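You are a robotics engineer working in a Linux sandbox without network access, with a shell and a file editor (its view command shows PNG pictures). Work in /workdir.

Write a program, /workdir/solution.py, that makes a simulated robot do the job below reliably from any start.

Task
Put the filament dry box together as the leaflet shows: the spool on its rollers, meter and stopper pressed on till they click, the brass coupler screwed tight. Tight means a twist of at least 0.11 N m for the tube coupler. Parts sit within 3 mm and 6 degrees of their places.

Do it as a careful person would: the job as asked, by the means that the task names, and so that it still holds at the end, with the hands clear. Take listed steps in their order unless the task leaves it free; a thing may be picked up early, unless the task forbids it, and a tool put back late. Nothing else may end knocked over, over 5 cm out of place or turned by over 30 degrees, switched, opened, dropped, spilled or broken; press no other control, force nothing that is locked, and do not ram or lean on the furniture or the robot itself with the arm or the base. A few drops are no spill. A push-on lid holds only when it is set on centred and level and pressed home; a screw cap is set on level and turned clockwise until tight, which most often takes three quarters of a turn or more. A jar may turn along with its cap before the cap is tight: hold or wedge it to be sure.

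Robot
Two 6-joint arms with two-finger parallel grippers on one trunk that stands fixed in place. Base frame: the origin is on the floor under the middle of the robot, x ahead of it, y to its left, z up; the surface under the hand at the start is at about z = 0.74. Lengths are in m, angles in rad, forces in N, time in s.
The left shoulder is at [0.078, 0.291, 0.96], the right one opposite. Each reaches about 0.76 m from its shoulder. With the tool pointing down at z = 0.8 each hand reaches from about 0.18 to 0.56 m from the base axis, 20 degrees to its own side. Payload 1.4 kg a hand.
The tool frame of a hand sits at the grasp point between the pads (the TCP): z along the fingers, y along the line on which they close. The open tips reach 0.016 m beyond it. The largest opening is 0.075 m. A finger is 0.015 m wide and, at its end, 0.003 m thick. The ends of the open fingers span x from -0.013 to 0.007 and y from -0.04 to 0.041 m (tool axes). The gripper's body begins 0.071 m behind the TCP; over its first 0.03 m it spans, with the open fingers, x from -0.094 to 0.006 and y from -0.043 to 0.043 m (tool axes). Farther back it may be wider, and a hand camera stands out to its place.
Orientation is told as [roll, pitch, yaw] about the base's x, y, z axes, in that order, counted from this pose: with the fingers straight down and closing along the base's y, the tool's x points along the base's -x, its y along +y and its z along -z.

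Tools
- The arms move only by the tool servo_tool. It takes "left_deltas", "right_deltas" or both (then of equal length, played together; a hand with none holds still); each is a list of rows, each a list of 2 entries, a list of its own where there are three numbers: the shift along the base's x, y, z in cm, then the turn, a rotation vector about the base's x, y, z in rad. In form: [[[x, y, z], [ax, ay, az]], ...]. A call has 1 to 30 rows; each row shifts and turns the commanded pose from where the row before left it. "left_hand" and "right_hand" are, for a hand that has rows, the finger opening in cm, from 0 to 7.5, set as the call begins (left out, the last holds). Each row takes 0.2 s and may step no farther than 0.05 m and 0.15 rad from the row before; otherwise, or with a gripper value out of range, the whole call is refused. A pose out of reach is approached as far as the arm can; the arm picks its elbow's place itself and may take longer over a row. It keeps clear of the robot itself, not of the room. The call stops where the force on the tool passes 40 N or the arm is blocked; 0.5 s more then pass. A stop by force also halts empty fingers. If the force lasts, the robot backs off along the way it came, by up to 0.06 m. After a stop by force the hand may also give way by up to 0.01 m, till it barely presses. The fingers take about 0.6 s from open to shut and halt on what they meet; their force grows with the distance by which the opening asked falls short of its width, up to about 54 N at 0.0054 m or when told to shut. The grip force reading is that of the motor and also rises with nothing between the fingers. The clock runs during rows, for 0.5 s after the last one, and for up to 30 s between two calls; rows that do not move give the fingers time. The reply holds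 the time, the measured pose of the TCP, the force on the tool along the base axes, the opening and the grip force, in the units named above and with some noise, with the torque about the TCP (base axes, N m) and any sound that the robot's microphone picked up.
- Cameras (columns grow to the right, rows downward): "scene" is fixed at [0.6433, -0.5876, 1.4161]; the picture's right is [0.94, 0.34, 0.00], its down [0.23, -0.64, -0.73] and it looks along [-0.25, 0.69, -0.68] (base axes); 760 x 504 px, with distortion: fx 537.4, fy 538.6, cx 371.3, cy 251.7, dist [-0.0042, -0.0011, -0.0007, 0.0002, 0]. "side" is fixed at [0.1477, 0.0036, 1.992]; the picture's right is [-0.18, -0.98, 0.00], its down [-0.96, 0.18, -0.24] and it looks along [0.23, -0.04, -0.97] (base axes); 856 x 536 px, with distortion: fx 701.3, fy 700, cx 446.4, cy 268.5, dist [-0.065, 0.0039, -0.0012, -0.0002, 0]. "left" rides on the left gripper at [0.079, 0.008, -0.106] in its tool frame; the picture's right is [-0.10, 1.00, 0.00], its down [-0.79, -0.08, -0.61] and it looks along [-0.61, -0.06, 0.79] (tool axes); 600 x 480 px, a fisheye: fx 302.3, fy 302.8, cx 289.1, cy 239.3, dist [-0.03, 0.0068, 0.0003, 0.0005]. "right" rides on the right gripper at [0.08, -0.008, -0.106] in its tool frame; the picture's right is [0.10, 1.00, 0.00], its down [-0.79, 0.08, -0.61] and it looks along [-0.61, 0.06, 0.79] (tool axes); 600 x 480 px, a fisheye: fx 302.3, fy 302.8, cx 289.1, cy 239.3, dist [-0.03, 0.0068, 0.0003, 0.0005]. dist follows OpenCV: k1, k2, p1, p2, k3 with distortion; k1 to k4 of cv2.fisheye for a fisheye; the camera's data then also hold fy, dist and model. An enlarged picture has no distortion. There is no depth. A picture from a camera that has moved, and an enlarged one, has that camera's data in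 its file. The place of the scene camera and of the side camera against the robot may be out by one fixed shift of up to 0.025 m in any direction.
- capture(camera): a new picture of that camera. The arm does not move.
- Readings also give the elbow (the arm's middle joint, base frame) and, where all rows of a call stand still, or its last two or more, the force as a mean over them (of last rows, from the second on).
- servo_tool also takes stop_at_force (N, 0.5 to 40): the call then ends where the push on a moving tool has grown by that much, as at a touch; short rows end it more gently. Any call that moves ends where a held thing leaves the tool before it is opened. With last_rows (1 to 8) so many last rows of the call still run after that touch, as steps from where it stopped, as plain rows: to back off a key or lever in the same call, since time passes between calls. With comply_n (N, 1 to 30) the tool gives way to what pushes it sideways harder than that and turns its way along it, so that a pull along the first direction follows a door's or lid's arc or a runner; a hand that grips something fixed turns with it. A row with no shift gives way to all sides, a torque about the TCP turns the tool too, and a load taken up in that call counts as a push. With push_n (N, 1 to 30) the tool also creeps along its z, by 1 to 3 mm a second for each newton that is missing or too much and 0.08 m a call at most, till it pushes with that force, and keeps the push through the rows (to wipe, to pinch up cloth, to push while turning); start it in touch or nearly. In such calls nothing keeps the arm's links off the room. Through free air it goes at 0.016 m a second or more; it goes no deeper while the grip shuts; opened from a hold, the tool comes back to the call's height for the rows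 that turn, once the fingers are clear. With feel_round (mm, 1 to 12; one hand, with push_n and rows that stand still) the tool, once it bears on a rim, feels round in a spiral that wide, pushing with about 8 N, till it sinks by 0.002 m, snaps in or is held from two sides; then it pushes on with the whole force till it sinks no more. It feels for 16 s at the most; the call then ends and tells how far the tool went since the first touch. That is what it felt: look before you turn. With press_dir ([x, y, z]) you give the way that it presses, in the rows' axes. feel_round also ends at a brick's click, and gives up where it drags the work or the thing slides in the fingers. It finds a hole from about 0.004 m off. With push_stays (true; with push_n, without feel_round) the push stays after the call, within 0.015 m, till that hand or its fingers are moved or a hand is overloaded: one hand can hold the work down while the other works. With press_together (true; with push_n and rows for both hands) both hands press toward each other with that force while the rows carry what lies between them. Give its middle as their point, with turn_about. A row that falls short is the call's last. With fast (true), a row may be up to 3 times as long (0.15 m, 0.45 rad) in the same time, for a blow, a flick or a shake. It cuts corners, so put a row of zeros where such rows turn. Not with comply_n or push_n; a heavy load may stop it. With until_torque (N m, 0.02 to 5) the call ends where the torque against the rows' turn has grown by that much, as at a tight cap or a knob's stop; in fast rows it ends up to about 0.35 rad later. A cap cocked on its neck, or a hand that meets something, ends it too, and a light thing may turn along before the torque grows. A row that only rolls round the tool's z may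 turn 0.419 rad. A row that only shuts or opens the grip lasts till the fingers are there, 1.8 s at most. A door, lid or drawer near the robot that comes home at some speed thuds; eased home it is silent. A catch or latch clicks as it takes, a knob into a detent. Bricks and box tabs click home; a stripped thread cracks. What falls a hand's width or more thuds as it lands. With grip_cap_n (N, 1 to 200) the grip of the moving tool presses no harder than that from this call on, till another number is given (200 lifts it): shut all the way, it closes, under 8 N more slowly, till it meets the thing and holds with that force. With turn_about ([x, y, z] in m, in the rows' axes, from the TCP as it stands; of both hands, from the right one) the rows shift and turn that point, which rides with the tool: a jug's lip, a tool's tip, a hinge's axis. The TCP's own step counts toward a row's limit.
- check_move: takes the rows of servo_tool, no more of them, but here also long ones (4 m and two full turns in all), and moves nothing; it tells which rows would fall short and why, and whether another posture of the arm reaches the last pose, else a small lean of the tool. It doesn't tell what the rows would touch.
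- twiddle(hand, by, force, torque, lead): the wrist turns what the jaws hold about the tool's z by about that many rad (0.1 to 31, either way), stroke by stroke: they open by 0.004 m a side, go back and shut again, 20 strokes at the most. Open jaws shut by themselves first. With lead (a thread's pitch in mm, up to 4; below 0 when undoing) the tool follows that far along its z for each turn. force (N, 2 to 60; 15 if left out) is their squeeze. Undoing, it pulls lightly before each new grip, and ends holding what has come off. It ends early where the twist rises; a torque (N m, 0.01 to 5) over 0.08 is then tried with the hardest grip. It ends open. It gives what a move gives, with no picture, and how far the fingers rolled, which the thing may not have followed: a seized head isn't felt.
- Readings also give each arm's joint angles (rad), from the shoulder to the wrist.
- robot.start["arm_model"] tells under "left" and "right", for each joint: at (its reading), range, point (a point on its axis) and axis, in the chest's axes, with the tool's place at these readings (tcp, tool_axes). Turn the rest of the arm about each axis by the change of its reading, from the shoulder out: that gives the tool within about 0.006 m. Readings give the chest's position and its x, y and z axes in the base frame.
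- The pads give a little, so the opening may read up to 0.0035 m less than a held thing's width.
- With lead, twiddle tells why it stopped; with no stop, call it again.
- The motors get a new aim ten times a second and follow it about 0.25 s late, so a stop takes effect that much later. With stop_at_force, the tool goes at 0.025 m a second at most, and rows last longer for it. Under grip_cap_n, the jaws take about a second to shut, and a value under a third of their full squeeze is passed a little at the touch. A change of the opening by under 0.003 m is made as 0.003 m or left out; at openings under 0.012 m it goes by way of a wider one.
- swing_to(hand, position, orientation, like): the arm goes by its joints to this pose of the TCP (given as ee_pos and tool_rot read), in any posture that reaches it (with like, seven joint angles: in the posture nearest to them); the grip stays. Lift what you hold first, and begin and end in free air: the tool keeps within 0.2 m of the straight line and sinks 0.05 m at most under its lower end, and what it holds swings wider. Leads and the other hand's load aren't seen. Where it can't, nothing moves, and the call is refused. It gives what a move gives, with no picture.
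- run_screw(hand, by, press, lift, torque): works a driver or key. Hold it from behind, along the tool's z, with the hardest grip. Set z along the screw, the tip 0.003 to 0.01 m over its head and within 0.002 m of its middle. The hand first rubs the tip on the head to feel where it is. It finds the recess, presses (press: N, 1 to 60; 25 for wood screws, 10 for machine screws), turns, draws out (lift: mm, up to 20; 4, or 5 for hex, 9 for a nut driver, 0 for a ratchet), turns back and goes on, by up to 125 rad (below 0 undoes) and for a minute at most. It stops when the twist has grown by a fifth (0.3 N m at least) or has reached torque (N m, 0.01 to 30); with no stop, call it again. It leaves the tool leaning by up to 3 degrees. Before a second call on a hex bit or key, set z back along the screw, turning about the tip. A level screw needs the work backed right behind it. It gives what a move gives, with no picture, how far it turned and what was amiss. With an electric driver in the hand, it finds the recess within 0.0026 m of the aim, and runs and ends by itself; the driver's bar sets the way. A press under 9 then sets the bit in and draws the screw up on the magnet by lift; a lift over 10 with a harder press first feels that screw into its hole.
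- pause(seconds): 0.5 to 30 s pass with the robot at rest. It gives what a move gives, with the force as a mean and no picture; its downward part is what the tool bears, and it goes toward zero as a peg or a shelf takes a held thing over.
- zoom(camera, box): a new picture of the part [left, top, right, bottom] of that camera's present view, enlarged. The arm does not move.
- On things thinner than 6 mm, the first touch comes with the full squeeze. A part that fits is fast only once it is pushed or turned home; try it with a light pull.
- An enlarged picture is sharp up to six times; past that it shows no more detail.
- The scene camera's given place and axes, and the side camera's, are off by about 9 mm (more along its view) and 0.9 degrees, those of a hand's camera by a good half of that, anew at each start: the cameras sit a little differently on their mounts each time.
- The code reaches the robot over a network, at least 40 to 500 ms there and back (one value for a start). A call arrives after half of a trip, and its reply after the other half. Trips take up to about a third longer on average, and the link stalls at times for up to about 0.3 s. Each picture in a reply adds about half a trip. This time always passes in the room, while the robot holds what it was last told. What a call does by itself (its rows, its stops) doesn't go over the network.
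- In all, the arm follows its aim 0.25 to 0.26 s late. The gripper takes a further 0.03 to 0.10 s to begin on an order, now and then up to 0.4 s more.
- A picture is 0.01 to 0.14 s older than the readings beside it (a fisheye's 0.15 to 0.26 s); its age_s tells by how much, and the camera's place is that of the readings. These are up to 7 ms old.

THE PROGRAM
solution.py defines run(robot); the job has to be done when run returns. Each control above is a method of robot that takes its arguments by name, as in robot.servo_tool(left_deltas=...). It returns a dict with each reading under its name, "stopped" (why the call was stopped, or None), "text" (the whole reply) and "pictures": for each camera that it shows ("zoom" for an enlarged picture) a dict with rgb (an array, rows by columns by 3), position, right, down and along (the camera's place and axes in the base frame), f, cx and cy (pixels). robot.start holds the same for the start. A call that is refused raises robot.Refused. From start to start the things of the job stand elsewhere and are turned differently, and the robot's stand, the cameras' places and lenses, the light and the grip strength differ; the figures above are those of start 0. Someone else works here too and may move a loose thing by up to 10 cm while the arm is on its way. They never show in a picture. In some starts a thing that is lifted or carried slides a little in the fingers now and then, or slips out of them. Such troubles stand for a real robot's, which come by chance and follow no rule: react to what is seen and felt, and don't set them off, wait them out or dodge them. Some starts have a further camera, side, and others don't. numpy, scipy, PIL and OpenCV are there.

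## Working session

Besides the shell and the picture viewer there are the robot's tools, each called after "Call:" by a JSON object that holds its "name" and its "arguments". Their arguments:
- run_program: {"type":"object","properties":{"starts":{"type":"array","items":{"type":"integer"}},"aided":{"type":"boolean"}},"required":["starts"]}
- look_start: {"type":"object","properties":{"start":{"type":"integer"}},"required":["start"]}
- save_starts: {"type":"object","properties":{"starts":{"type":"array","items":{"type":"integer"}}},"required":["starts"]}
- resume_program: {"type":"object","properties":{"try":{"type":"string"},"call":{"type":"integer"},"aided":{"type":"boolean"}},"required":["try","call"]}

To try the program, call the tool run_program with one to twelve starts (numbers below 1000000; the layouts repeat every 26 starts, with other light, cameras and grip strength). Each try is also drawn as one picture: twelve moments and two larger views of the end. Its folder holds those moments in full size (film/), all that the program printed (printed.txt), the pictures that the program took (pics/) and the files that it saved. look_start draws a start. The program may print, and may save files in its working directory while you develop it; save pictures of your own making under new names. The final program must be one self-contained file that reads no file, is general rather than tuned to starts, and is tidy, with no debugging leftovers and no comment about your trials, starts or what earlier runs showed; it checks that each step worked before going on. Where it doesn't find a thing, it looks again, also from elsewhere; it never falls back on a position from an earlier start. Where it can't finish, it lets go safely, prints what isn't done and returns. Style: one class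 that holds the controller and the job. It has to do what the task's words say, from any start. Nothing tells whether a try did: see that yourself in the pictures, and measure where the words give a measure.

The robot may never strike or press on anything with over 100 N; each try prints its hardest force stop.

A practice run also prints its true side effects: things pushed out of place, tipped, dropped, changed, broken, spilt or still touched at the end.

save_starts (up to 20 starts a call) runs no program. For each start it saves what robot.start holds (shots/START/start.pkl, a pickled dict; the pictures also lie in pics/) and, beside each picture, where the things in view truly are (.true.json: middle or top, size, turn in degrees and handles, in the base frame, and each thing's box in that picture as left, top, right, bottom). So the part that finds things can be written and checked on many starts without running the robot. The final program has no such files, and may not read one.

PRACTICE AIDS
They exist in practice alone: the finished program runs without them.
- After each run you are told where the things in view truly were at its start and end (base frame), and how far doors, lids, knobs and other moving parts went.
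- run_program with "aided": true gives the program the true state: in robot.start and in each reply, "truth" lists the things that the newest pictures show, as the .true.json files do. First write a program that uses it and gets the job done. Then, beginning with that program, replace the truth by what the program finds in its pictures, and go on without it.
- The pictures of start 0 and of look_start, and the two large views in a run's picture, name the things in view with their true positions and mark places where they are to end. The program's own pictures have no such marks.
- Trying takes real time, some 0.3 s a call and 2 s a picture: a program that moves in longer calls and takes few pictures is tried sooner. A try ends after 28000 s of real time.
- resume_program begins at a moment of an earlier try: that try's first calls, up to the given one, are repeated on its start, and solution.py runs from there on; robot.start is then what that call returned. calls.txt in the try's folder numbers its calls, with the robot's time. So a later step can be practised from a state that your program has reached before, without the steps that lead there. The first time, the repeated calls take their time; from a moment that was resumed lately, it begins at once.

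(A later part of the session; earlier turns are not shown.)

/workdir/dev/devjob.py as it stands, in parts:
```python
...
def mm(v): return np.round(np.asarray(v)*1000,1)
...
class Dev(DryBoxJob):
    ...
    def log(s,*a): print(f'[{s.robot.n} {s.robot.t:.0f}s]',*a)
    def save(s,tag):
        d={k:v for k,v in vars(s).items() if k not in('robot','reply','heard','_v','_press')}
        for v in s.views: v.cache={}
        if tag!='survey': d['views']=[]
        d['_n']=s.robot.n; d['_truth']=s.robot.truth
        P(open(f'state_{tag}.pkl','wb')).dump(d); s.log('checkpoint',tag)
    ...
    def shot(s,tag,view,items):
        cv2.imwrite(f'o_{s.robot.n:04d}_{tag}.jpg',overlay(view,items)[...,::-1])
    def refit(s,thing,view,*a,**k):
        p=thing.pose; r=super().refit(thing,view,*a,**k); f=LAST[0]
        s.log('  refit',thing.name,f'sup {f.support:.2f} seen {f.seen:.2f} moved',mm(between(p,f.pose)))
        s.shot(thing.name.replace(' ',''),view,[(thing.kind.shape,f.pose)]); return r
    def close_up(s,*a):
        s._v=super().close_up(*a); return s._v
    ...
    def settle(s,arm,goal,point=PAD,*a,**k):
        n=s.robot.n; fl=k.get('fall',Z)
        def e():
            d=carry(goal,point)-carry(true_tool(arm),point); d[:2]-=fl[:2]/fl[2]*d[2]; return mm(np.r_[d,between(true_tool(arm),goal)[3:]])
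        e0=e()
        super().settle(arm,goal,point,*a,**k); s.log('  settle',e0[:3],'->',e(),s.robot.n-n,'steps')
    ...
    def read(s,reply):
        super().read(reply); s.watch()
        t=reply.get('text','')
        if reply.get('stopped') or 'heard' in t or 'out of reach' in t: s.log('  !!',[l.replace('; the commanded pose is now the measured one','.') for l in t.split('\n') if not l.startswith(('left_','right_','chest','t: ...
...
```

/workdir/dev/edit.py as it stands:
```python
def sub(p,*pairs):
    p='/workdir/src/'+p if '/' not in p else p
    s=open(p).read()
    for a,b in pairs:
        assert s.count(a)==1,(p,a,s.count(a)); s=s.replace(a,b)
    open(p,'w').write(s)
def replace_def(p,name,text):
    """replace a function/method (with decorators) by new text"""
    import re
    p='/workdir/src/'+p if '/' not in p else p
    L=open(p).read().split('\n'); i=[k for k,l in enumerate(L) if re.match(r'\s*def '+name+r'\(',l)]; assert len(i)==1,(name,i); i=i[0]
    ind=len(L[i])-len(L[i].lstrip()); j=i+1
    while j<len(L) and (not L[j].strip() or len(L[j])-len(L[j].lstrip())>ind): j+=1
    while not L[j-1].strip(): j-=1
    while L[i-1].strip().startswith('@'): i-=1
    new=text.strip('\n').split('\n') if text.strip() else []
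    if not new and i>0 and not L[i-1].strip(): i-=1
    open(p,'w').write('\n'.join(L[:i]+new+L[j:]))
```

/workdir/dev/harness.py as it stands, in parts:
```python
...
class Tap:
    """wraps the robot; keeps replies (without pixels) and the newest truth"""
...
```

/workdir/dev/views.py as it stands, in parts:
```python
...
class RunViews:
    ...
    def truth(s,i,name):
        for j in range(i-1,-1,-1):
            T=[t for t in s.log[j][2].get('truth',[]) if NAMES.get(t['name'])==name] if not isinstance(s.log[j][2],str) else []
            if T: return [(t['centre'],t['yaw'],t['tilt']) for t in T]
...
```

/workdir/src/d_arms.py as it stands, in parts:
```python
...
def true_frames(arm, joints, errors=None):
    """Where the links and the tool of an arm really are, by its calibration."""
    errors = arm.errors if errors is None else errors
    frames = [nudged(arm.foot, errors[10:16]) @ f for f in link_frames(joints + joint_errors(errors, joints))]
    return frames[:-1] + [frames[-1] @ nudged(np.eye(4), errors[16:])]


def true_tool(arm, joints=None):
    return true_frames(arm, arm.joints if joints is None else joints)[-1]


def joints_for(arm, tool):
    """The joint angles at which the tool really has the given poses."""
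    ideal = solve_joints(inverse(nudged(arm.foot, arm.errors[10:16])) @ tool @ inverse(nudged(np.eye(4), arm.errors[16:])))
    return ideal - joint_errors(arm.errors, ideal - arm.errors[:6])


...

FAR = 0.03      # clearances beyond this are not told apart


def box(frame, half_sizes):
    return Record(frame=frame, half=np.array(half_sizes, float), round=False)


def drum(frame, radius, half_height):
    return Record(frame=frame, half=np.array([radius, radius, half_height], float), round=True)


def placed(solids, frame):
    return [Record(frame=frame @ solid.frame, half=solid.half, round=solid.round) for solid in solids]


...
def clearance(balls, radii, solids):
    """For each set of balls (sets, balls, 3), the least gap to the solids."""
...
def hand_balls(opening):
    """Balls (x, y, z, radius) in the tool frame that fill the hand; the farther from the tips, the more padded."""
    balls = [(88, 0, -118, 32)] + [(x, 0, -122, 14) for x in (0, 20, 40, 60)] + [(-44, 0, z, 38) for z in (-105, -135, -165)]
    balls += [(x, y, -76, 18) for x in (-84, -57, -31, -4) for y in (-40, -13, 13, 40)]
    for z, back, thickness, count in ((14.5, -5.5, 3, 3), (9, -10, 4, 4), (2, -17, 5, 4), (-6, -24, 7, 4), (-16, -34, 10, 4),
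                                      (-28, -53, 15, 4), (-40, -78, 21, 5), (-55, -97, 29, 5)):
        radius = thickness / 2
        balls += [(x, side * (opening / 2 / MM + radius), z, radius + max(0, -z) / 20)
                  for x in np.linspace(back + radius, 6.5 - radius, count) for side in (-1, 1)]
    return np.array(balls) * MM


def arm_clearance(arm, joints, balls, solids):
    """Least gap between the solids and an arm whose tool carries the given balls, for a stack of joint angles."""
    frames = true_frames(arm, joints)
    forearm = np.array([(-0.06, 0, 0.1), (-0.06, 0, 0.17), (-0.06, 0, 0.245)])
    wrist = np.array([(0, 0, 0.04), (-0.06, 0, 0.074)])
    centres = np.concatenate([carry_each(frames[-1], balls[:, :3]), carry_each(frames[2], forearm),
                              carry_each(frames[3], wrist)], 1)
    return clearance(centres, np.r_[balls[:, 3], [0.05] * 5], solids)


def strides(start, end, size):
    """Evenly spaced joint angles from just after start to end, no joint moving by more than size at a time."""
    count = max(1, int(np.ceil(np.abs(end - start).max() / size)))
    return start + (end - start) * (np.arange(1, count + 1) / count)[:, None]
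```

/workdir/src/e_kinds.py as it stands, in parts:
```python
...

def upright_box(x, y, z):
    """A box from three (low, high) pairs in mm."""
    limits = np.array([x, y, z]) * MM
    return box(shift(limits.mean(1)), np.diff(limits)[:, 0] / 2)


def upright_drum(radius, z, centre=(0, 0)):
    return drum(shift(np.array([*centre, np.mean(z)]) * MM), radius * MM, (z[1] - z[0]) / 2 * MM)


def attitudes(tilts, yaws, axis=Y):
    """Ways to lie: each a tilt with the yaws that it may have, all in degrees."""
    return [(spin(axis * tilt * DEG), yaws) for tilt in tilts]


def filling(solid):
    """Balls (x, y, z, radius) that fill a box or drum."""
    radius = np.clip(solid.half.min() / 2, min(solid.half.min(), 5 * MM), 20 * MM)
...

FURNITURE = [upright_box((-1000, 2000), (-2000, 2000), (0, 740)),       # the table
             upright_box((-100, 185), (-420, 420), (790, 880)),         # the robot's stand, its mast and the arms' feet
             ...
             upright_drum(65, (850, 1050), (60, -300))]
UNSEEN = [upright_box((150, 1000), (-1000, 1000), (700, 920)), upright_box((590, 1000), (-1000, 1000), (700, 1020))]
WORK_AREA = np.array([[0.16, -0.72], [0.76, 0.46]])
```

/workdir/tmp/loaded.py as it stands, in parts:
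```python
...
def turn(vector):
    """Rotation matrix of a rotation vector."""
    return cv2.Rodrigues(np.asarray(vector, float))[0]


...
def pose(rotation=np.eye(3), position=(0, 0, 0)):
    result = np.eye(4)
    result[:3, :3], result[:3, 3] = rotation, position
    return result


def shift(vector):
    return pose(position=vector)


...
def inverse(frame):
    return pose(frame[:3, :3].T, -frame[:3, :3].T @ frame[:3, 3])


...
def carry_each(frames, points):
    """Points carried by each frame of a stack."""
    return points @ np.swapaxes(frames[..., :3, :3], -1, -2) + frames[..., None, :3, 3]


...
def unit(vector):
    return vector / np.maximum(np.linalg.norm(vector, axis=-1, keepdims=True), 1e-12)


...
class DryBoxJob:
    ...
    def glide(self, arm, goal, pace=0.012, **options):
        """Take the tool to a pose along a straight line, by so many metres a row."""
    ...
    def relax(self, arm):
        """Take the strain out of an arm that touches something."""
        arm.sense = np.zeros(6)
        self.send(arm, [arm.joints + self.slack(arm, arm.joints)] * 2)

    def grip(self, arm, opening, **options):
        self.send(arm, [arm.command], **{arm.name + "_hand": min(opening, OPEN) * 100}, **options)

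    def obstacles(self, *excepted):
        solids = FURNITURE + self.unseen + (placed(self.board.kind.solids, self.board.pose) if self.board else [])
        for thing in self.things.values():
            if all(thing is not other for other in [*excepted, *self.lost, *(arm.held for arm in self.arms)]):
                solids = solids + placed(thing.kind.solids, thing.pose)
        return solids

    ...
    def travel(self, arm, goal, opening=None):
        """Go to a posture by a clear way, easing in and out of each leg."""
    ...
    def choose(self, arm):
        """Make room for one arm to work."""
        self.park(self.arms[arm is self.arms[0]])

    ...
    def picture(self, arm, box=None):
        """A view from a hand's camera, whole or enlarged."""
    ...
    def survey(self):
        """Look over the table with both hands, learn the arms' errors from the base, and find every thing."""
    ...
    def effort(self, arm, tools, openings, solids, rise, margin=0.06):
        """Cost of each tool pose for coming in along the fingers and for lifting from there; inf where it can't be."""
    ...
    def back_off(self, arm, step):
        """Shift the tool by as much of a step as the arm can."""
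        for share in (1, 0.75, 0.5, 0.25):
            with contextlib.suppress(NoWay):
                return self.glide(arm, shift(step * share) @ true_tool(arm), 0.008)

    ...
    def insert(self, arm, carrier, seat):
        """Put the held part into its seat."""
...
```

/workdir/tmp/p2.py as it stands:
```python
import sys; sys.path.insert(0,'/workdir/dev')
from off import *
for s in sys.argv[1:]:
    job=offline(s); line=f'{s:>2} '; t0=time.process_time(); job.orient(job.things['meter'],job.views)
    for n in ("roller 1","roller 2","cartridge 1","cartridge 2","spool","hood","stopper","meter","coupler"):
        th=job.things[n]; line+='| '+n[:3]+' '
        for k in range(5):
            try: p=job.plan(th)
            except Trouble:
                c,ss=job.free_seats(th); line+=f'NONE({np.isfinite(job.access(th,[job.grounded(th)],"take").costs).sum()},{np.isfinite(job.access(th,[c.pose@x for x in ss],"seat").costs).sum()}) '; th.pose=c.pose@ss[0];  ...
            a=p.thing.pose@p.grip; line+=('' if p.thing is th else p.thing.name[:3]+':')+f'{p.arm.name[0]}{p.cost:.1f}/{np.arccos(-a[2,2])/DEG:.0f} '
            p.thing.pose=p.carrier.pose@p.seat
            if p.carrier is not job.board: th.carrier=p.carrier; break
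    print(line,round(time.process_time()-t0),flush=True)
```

```bash
cd /workdir; python3 - <<'E'
import sys; sys.path.insert(0,'dev')
from edit import *
sub('d_arms.py',('''balls = [(88, 0, -118, 32)] +''','''balls = [(90, 0, -132, 30)] +'''))
replace_def('d_arms.py','arm_clearance','''
def arm_clearance(arm, joints, balls, solids):
    """Least gap between the solids and an arm whose tool carries the given balls, for a stack of joint angles.

    The robot keeps clear of its own body by its readings, so that has to be allowed for as well.
    """
    def gaps(errors, solids):
        frames = true_frames(arm, joints, errors)
        centres = np.concatenate([carry_each(frames[-1], balls[:, :3]), carry_each(frames[2], FOREARM_BALLS),
                                  carry_each(frames[3], WRIST_BALLS)], 1)
        return clearance(centres, np.r_[balls[:, 3], [0.05] * 5], solids)

    return np.minimum(gaps(arm.errors, solids), gaps(0 * arm.errors, BODY) - BODY_MARGIN)
''')
sub('d_arms.py',('''FAR = 0.03      # clearances beyond this are not told apart
''','''FAR = 0.03              # clearances beyond this are not told apart
BODY_MARGIN = 0.009     # what the robot keeps between an arm and its body
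FOREARM_BALLS = np.array([(-0.06, 0, 0.1), (-0.06, 0, 0.17), (-0.06, 0, 0.245)])
WRIST_BALLS = np.array([(0, 0, 0.04), (-0.06, 0, 0.074)])
'''),('''def placed(solids, frame):''','''def upright_box(x, y, z):
    """A box from three (low, high) pairs in mm."""
    limits = np.array([x, y, z]) * MM
    return box(shift(limits.mean(1)), np.diff(limits)[:, 0] / 2)


def upright_drum(radius, z, centre=(0, 0)):
    return drum(shift(np.array([*centre, np.mean(z)]) * MM), radius * MM, (z[1] - z[0]) / 2 * MM)


# The robot's stand, its mast, and the feet of the arms with their plates.
BODY = [upright_box((-100, 160), (-420, 420), (790, 855)), upright_drum(45, (850, 1600), (-30, 0)),
        *[upright_drum(65, (850, 1050), (60, y)) for y in (-300, 300)],
        *[upright_box((-100, 80), (y - 105, y + 105), (850, 878)) for y in (-300, 300)]]


def placed(solids, frame):'''))
replace_def('e_kinds.py','upright_box','');replace_def('e_kinds.py','upright_drum','')
s=open('src/e_kinds.py').read(); a=s.index('FURNITURE = '); b=s.index('UNSEEN =')
s=s[:a]+'FURNITURE = [upright_box((-1000, 2000), (-2000, 2000), (0, 740)), *BODY]\n'+s[b:]
open('src/e_kinds.py','w').write(s)
E
head -12 src/e_kinds.py
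cat > solution.py <<'E'
import sys; sys.path.insert(0,'/workdir/dev')
from devjob import *
def run(robot):
    sys.stdout=open('log.txt','w',buffering=1)
    job=Dev(Tap(robot))
    def tr(): return [(t['centre'],t['yaw'],t['tilt']) for n in('spool','basket') for t in job.robot.truth.get(n,[])]
    try:
        job.survey(); job.save('survey')
        arm=job.arms[1]; th=job.things['spool']; job.choose(arm)
        def frame():
            n=th.pose[:3,2]*np.sign(th.pose[2,2]); s=unit(Z-n*n[2]); return th.pose[:3,3],n,s,unit(s*[1,1,0])
        c,n,s,h=frame()
        T=np.array([pose(turn(n*a)@np.c_[s,np.cross(-n,s),-n],c+n*.038) for a in np.arange(0,360,15)*DEG])
        e=job.effort(arm,T,np.zeros(len(T)),job.obstacles(th),.03); T=T[e.argmin()]; job.log('hole cost',e.min())
        job.travel(arm,joints_for(arm,T@shift(-Z*.045)),.075); job.refit(th,job.close_up(arm,th),(.004,.08)); job.grip(arm,0)
        c,n,s,h=frame(); T[:3,3]=c+n*.038
        job.glide(arm,T@shift(-Z*.008)); job.settle(arm,T@shift(-Z*.008))
        for d in (0,.005,.010,.015):
            job.glide(arm,T@shift(Z*d),fine=True,free=False); job.log('hole',d,mm((inverse(T)@true_tool(arm))[:3,3]),arm.force,tr())
        job.shot('hole',job.close_up(arm,th),[])
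        job.relax(arm); job.glide(arm,T@shift(-Z*.045))
        B=c+n*.022-s*.06
        T=np.array([pose(turn(np.cross(h,Z)*a)@turn(h*b)@np.c_[h,np.cross(-Z,h),-Z],B-Z*.012)@shift(-np.array([.0065+.012,0,.016])) for a in np.arange(-10,41,10)*DEG for b in np.arange(-40,41,10)*DEG])
        e=job.effort(arm,T,np.full(len(T),.03),job.obstacles(),.03); job.log('push costs',e.reshape(6,-1)); T=T[e.argmin()]
        job.travel(arm,joints_for(arm,T@shift(-Z*.045)),.03); job.glide(arm,T); job.settle(arm,T,within=(.002,.002,.04))
        job.shot('push',job.close_up(arm,th),[])
        for k in range(22):
            job.glide(arm,shift(h*.006)@true_tool(arm),fine=True,free=False); d=(true_tool(arm)[:3,3]-T[:3,3])
            job.log('push',k,mm([d@h,d@np.cross(h,Z),d[2]]),arm.force,tr())
            if k%3==2: job.shot('push',job.close_up(arm,th),[])
            if d@h>.012+.040: break
        job.relax(arm); job.glide(arm,shift(-h*.015)@true_tool(arm)); job.back_off(arm,Z*.06); job.log('end',tr()); job.shot('end',job.picture(arm),[])
    except Exception: traceback.print_exc(file=sys.stdout)
    finally: job.robot.save(); job.save('end')
E
python3 tmp/p2.py 8 14 23 13
```

```text
# ---------------------------------------------------------------- what is known of each kind of thing



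def attitudes(tilts, yaws, axis=Y):
    """Ways to lie: each a tilt with the yaws that it may have, all in degrees."""
    return [(spin(axis * tilt * DEG), yaws) for tilt in tilts]


def filling(solid):
 8 | rol r0.5/25 | rol r0.8/20 | car r0.3/19 | car NONE(0,38) | spo r0.0/1 | hoo l1.0/41 | sto NONE(0,23) | met l2.4/3 l0.3/10 | cou r2.1/49  5
14 | rol r0.2/10 | rol r0.3/17 | car l0.0/1 | car r0.7/31 | spo r0.1/1 | hoo l0.7/33 | sto l1.0/23 | met l2.4/8 l0.2/nan | cou l1.1/30  3
23 | rol r0.0/2 | rol r4.1/38 r0.1/0 | car l0.5/12 | car r0.1/9 | spo r0.0/0 | hoo l1.0/40 | sto NONE(0,23) | met r0.3/2 | cou r0.7/21  5
13 | rol l0.3/10 | rol r0.2/15 | car l2.4/10 l0.1/10 | car l2.7/20 l0.2/10 | spo r0.3/5 | hoo l0.4/24 | sto l0.2/3 | met l0.7/19 | cou r1.8/46  6/workdir/tmp/p2.py:11: RuntimeWarning: invalid value encountered in arccos
  a=p.thing.pose@p.grip; line+=('' if p.thing is th else p.thing.name[:3]+':')+f'{p.arm.name[0]}{p.cost:.1f}/{np.arccos(-a[2,2])/DEG:.0f} '
```

Call:
{"name": "run_program", "arguments": {"starts": [6,7], "aided": true}}

```text
start 6: the program ran to its end; ended at 189 s after 75 calls; force stops 0; side effects: none; picture: runs/024_start6/film.png
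truly, at the start (base frame, m): roller base middle [0.456, -0.152, 0.76], turned -90.0 degrees; spool roller middle [0.344, -0.408, 0.758], turned 137.0 degrees; desiccant cartridge middle [0.296, -0.207, 0.775], turned 45.0 degrees; spool roller middle [0.417, -0.322, 0.756], turned -177.0 degrees; desiccant cartridge middle [0.332, -0.092, 0.775], turned -51.0 degrees; sample spool middle [0.4, -0.476, 0.792], turned 140.0 degrees; clear hood middle [0.422, 0.07, 0.829], turned 137.0 degrees; humidity meter middle [0.54, -0.088, 0.754], turned 79.0 degrees; outlet stopper middle [0.29, 0.089, 0.754], turned -50.0 degrees; tube coupler middle [0.278, 0.024, 0.755], turned -177.0 degrees; dry box kit board middle [0.426, -0.152, 0.743], turned -90.0 degrees; roller rest middle [0.349, -0.347, 0.752], turned -90.0 degrees; spool cradle middle [0.505, -0.352, 0.753], turned -90.0 degrees; folded blue t-shirt middle [0.405, 0.295, 0.771], turned -89.0 degrees; folded blue t-shirt middle [0.415, 0.299, 0.75], turned -91.0 degrees; dry box leaflet middle [0.714, -0.043, 0.873], turned -97.0 degrees
truly, at the end (base frame, m): roller base middle [0.456, -0.152, 0.76], turned -90.0 degrees; spool roller middle [0.344, -0.408, 0.758], turned 137.0 degrees; desiccant cartridge middle [0.296, -0.207, 0.775], turned 45.0 degrees; spool roller middle [0.417, -0.322, 0.756], turned -177.0 degrees; desiccant cartridge middle [0.332, -0.092, 0.775], turned -51.0 degrees; sample spool middle [0.396, -0.517, 0.793], turned 140.0 degrees; clear hood middle [0.422, 0.07, 0.829], turned 137.0 degrees; humidity meter middle [0.54, -0.088, 0.754], turned 79.0 degrees; outlet stopper middle [0.29, 0.089, 0.754], turned -50.0 degrees; tube coupler middle [0.278, 0.024, 0.755], turned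 -177.0 degrees; roller rest middle [0.349, -0.347, 0.752], turned -90.0 degrees; spool cradle middle [0.505, -0.352, 0.753], turned -90.0 degrees; blue t-shirt middle [0.438, -0.678, 0.776], its own corners (two of the hem, then the upper outer ends) [[0.415, -0.708, 0.745], [0.423, -0.648, 0.745], [0.405, -0.59, 0.745], [0.485, -0.722, 0.745]], the middle of its top edge [0.451, -0.651, 0.804], 19% lying open; shirt basket middle [0.43, -0.678, 0.77], turned -87.0 degrees; dry box kit board middle [0.426, -0.152, 0.743], turned -90.0 degrees; folded blue t-shirt middle [0.405, 0.295, 0.771], turned -89.0 degrees

start 7: the program ran to its end; ended at 100 s after 38 calls; force stops 0; side effects: none; picture: runs/024_start7/film.png
truly, at the start (base frame, m): roller base middle [0.485, 0.049, 0.76], turned -88.0 degrees; spool roller middle [0.453, -0.257, 0.754], turned -7.0 degrees; desiccant cartridge middle [0.335, 0.003, 0.775], turned 109.0 degrees; spool roller middle [0.344, -0.143, 0.758], turned -99.0 degrees; desiccant cartridge middle [0.388, -0.059, 0.775], turned -153.0 degrees; sample spool middle [0.544, -0.285, 0.794], turned 176.0 degrees; clear hood middle [0.499, 0.232, 0.829], turned 178.0 degrees; humidity meter middle [0.352, 0.25, 0.754], turned 110.0 degrees; outlet stopper middle [0.564, -0.068, 0.754], turned -88.0 degrees; tube coupler middle [0.574, 0.093, 0.755], turned -131.0 degrees; blue t-shirt middle [0.487, -0.454, 0.776], its own corners (two of the hem, then the upper outer ends) [[0.463, -0.482, 0.745], [0.474, -0.423, 0.745], [0.459, -0.364, 0.745], [0.533, -0.5, 0.745]], the middle of its top edge [0.502, -0.427, 0.803], 19% lying open; shirt basket middle [0.479, -0.444, 0.77], turned -90.0 degrees; dry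 box kit board middle [0.455, 0.048, 0.743], turned -88.0 degrees; folded blue t-shirt middle [0.455, 0.495, 0.771], turned -89.0 degrees; folded blue t-shirt middle [0.465, 0.499, 0.75], turned -91.0 degrees; roller rest middle [0.387, -0.15, 0.752], turned -88.0 degrees
truly, at the end (base frame, m): roller base middle [0.485, 0.049, 0.76], turned -88.0 degrees; spool roller middle [0.453, -0.257, 0.754], turned -7.0 degrees; desiccant cartridge middle [0.335, 0.003, 0.775], turned 109.0 degrees; spool roller middle [0.344, -0.143, 0.758], turned -99.0 degrees; desiccant cartridge middle [0.388, -0.059, 0.775], turned -153.0 degrees; sample spool middle [0.544, -0.285, 0.794], turned 176.0 degrees; clear hood middle [0.499, 0.232, 0.829], turned 178.0 degrees; humidity meter middle [0.352, 0.25, 0.754], turned 110.0 degrees; outlet stopper middle [0.564, -0.068, 0.754], turned -88.0 degrees; tube coupler middle [0.574, 0.093, 0.755], turned -131.0 degrees; folded blue t-shirt middle [0.455, 0.495, 0.771], turned -89.0 degrees; folded blue t-shirt middle [0.465, 0.499, 0.75], turned -91.0 degrees; blue t-shirt middle [0.487, -0.454, 0.776], its own corners (two of the hem, then the upper outer ends) [[0.463, -0.482, 0.745], [0.474, -0.423, 0.745], [0.459, -0.364, 0.745], [0.533, -0.5, 0.745]], the middle of its top edge [0.502, -0.427, 0.803], 19% lying open; shirt basket middle [0.479, -0.444, 0.77], turned -90.0 degrees; roller rest middle [0.387, -0.15, 0.752], turned -88.0 degrees
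```

```bash
cd /workdir; ls runs | tail -8; cat runs/024_start6/log.txt | tail -40; echo ------; cat runs/024_start7/log.txt | tail -30; ls runs/024_start6 runs/024_start7 | head -80
```

```text
019_start4
020_start22
021_start22
022_start12
022_start5
023_start8
024_start6
024_start7
    cand meter 1 levels 2s [(57, 94, [544, -90, 754]), (46, 80, [544, -90, 754]), (46, 80, [544, -90, 754])]
    cand stopper 1 levels 3s [(54, 93, [294, 91, 751]), (58, 92, [294, 91, 751]), (52, 84, [294, 92, 750])]
    cand coupler 1 levels 3s [(37, 67, [282, 22, 756]), (26, 45, [283, 20, 758]), (24, 41, [282, 23, 752])]
    cand roller 1 levels 3s [(48, 86, [422, -324, 758]), (48, 80, [348, -410, 761]), (48, 72, [422, -324, 758])]
    cand roller 1 levels 3s [(48, 80, [348, -410, 761]), (29, 47, [348, -412, 759]), (24, 45, [346, -409, 761])]
    cand cartridge 1 levels 5s [(45, 88, [336, -94, 776]), (44, 81, [336, -94, 776]), (35, 76, [300, -208, 777])]
    cand cartridge 1 levels 4s [(35, 76, [300, -208, 777]), (35, 70, [299, -209, 778]), (32, 68, [300, -208, 777])]
    cand board 1 levels 3s [(47, 83, [430, -154, 740]), (21, 54, [418, -160, 740]), (21, 42, [433, -545, 740])]
[44 112s] checkpoint survey
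[44 112s] hole cost 0.35990631331156075
[46 149s]   refit spool sup 0.05 seen 0.33 moved [ -4.   -4.1  -0.9  33.9 -10.3   8.4]
[48 153s]   settle [ 0.1 -0.  -1.5] -> [ 0.1 -0.  -1.5  6.2 -2.4  1.7] 0 steps
[49 155s] hole 0 [ 0.7 -0.3  0.7] [0.6 0.9 1.5] [([0.4, -0.476, 0.792], 140.0, 67), ([0.429, -0.642, 0.77], -90.0, 0)]
[50 156s] hole 0.005 [-1.1 -0.5  4. ] [0.3 0.4 2. ] [([0.4, -0.476, 0.792], 140.0, 67), ([0.429, -0.642, 0.77], -90.0, 0)]
[51 158s] hole 0.01 [-1.2  0.4 10. ] [0.5 0.3 1.6] [([0.4, -0.476, 0.792], 140.0, 67), ([0.429, -0.642, 0.77], -90.0, 0)]
[52 159s] hole 0.015 [ 2.1  0.7 14. ] [-0.1  1.7  3.6] [([0.4, -0.476, 0.792], 140.0, 67), ([0.429, -0.642, 0.77], -90.0, 0)]
[55 163s] push costs [[inf inf 0.5 0.3 0.1 0.2 0.5 1.1 1.9]
 [inf inf 0.4 0.1 0.  0.2 0.8 1.2 2.4]
 [inf inf 0.4 0.1 0.3 0.6 0.9 inf inf]
 [inf inf 0.5 0.6 0.7 0.9 inf inf inf]
 [inf inf 1.2 inf inf inf inf inf inf]
 [inf inf inf inf inf inf inf inf inf]]
[57 168s]   settle [1.3 0.2 0.3] -> [ 1.3  0.2  0.3  2.6 -1.8  2.3] 0 steps
[59 170s] push 0 [ 6.5  0.8 -0.8] [-2.5  0.9  0.7] [([0.4, -0.476, 0.792], 140.0, 67), ([0.429, -0.642, 0.77], -90.0, 0)]
[60 171s] push 1 [12.1  1.7 -0.7] [-2.8  1.1  0.4] [([0.4, -0.476, 0.792], 140.0, 67), ([0.429, -0.642, 0.77], -90.0, 0)]
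[61 172s] push 2 [14.4  1.7 -0.9] [-3.   2.7  1.4] [([0.4, -0.477, 0.792], 140.0, 67), ([0.429, -0.642, 0.77], -90.0, 0)]
[63 174s]   MOVED spool to [ 399. -483.  792.] from [[400.0, -477.0, 792.0]]
[63 174s] push 3 [20.8  1.2 -1.2] [-3.2  3.1  0.9] [([0.399, -0.483, 0.792], 140.0, 67), ([0.429, -0.647, 0.77], -89.0, 0)]
[64 175s] push 4 [26.3  1.9 -1.5] [-3.5  3.1  1. ] [([0.399, -0.488, 0.792], 140.0, 67), ([0.429, -0.652, 0.77], -89.0, 0)]
[65 177s] push 5 [31.7  2.9 -1.4] [-3.   3.1  1.1] [([0.398, -0.493, 0.792], 140.0, 67), ([0.429, -0.657, 0.77], -88.0, 0)]
[67 179s]   MOVED spool to [ 397. -500.  792.] from [[398.0, -493.0, 792.0]]
[67 179s]   MOVED basket to [ 429. -663.  770.] from [[429.0, -657.0, 770.0]]
[67 179s] push 6 [37.9  3.4 -1.5] [-3.4  3.   0.6] [([0.397, -0.5, 0.792], 140.0, 67), ([0.429, -0.663, 0.77], -88.0, 0)]
[68 180s] push 7 [43.8  3.2 -1.6] [-3.5  3.1  0.7] [([0.397, -0.505, 0.793], 140.0, 67), ([0.43, -0.668, 0.77], -88.0, 0)]
[69 181s]   MOVED spool to [ 396. -511.  793.] from [[397.0, -505.0, 793.0]]
[69 181s] push 8 [49.5  4.  -1.1] [-3.6  3.2  0.7] [([0.396, -0.511, 0.793], 140.0, 68), ([0.43, -0.673, 0.77], -87.0, 0)]
[71 183s]   MOVED spool to [ 396. -517.  793.] from [[396.0, -511.0, 793.0]]
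[71 183s] push 9 [55.6  4.1 -1.3] [-3.6  3.2  1.1] [([0.396, -0.517, 0.793], 140.0, 68), ([0.43, -0.678, 0.77], -87.0, 0)]
[74 189s] end [([0.396, -0.517, 0.793], 140.0, 68), ([0.43, -0.678, 0.77], -87.0, 0)]
[75 189s] checkpoint end
------
    cand spool 1 levels 3s [(38, 63, [554, -282, 792]), (39, 55, [554, -282, 793]), (13, 41, [554, -282, 791])]
    cand basket 1 levels 2s [(27, 51, [491, -442, 740]), (27, 50, [491, -443, 740]), (7, 22, [511, -490, 740])]
    cand meter 1 levels 2s [(68, 109, [356, 251, 756]), (67, 106, [356, 251, 756]), (53, 88, [356, 251, 756])]
    cand stopper 1 levels 2s [(72, 110, [572, -65, 752]), (58, 93, [571, -65, 752]), (58, 91, [572, -65, 751])]
    cand coupler 1 levels 3s [(43, 71, [580, 98, 753]), (38, 61, [582, 99, 750]), (33, 58, [583, 97, 749])]
    cand roller 1 levels 2s [(51, 87, [462, -256, 755]), (44, 83, [352, -142, 760]), (42, 83, [352, -142, 760])]
    cand roller 1 levels 2s [(44, 83, [352, -142, 760]), (42, 83, [352, -142, 760]), (7, 30, [379, -157, 758])]
    cand cartridge 1 levels 5s [(36, 78, [342, 4, 777]), (35, 71, [342, 4, 777]), (24, 64, [396, -58, 777])]
    cand cartridge 1 levels 5s [(24, 64, [396, -58, 777]), (19, 57, [390, -60, 776]), (16, 49, [394, -59, 777])]
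    cand board 1 levels 4s [(41, 76, [462, 50, 740]), (41, 72, [462, 50, 740]), (23, 45, [484, -340, 740])]
[38 100s] checkpoint survey
[38 100s] hole cost inf
Traceback (most recent call last):
  File "solution.py", line 15, in run
    job.travel(arm,joints_for(arm,T@shift(-Z*.045)),.075); job.refit(th,job.close_up(arm,th),(.004,.08)); job.grip(arm,0)
    ~~~~~~~~~~^^^^^^^^^^^^^^^^^^^^^^^^^^^^^^^^^^^^^^^^^^^
  File "/workdir/runs/024_start7/loaded.py", line 1208, in travel
    way = [arm.joints] + self.route(arm, goal, self.balls_of(arm, max(arm.opening, opening or 0)))
                         ~~~~~~~~~~^^^^^^^^^^^^^^^^^^^^^^^^^^^^^^^^^^^^^^^^^^^^^^^^^^^^^^^^^^^^^^^
  File "/workdir/runs/024_start7/loaded.py", line 1186, in route
    if passable([start, goal]):
       ~~~~~~~~^^^^^^^^^^^^^^^
  File "/workdir/runs/024_start7/loaded.py", line 1183, in passable
    marks = np.concatenate([way[:1]] + [strides(a, b, 0.5) for a, b in zip(way, way[1:])])
                                        ~~~~~~~^^^^^^^^^^^
  File "/workdir/runs/024_start7/loaded.py", line 666, in strides
    count = max(1, int(np.ceil(np.abs(end - start).max() / size)))
                   ~~~^^^^^^^^^^^^^^^^^^^^^^^^^^^^^^^^^^^^^^^^^^^
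ValueError: cannot convert float NaN to integer
[38 100s] checkpoint end
runs/024_start6:
calls.txt
film
film.png
loaded.py
log.txt
o_0046_spool.jpg
o_0053_hole.jpg
o_0058_push.jpg
o_0062_push.jpg
o_0066_push.jpg
o_0070_push.jpg
o_0075_end.jpg
pics
printed.txt
solution.py
state_end.pkl
state_survey.pkl
tape.pkl

runs/024_start7:
calls.txt
film
film.png
loaded.py
log.txt
pics
printed.txt
solution.py
state_end.pkl
state_survey.pkl
tape.pkl
```

```bash
cd /workdir; cat solution.py; wc -l src/*.py
```

```text
import sys; sys.path.insert(0,'/workdir/dev')
from devjob import *
def run(robot):
    sys.stdout=open('log.txt','w',buffering=1)
    job=Dev(Tap(robot))
    def tr(): return [(t['centre'],t['yaw'],t['tilt']) for n in('spool','basket') for t in job.robot.truth.get(n,[])]
    try:
        job.survey(); job.save('survey')
        arm=job.arms[1]; th=job.things['spool']; job.choose(arm)
        def frame():
            n=th.pose[:3,2]*np.sign(th.pose[2,2]); s=unit(Z-n*n[2]); return th.pose[:3,3],n,s,unit(s*[1,1,0])
        c,n,s,h=frame()
        T=np.array([pose(turn(n*a)@np.c_[s,np.cross(-n,s),-n],c+n*.038) for a in np.arange(0,360,15)*DEG])
        e=job.effort(arm,T,np.zeros(len(T)),job.obstacles(th),.03); T=T[e.argmin()]; job.log('hole cost',e.min())
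        job.travel(arm,joints_for(arm,T@shift(-Z*.045)),.075); job.refit(th,job.close_up(arm,th),(.004,.08)); job.grip(arm,0)
        c,n,s,h=frame(); T[:3,3]=c+n*.038
        job.glide(arm,T@shift(-Z*.008)); job.settle(arm,T@shift(-Z*.008))
        for d in (0,.005,.010,.015):
            job.glide(arm,T@shift(Z*d),fine=True,free=False); job.log('hole',d,mm((inverse(T)@true_tool(arm))[:3,3]),arm.force,tr())
        job.shot('hole',job.close_up(arm,th),[])
        job.relax(arm); job.glide(arm,T@shift(-Z*.045))
        B=c+n*.022-s*.06
        T=np.array([pose(turn(np.cross(h,Z)*a)@turn(h*b)@np.c_[h,np.cross(-Z,h),-Z],B-Z*.012)@shift(-np.array([.0065+.012,0,.016])) for a in np.arange(-10,41,10)*DEG for b in np.arange(-40,41,10)*DEG])
        e=job.effort(arm,T,np.full(len(T),.03),job.obstacles(),.03); job.log('push costs',e.reshape(6,-1)); T=T[e.argmin()]
        job.travel(arm,joints_for(arm,T@shift(-Z*.045)),.03); job.glide(arm,T); job.settle(arm,T,within=(.002,.002,.04))
        job.shot('push',job.close_up(arm,th),[])
        for k in range(22):
            job.glide(arm,shift(h*.006)@true_tool(arm),fine=True,free=False); d=(true_tool(arm)[:3,3]-T[:3,3])
            job.log('push',k,mm([d@h,d@np.cross(h,Z),d[2]]),arm.force,tr())
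            if k%3==2: job.shot('push',job.close_up(arm,th),[])
            if d@h>.012+.040: break
        job.relax(arm); job.glide(arm,shift(-h*.015)@true_tool(arm)); job.back_off(arm,Z*.06); job.log('end',tr()); job.shot('end',job.picture(arm),[])
    except Exception: traceback.print_exc(file=sys.stdout)
    finally: job.robot.save(); job.save('end')
  139 src/a_geometry.py
  239 src/b_fit.py
   82 src/c_models.py
  207 src/d_arms.py
  137 src/e_kinds.py
  154 src/f_search.py
  303 src/g_control.py
  169 src/h_survey.py
  251 src/i_hands.py
  116 src/j_job.py
 1797 total
```

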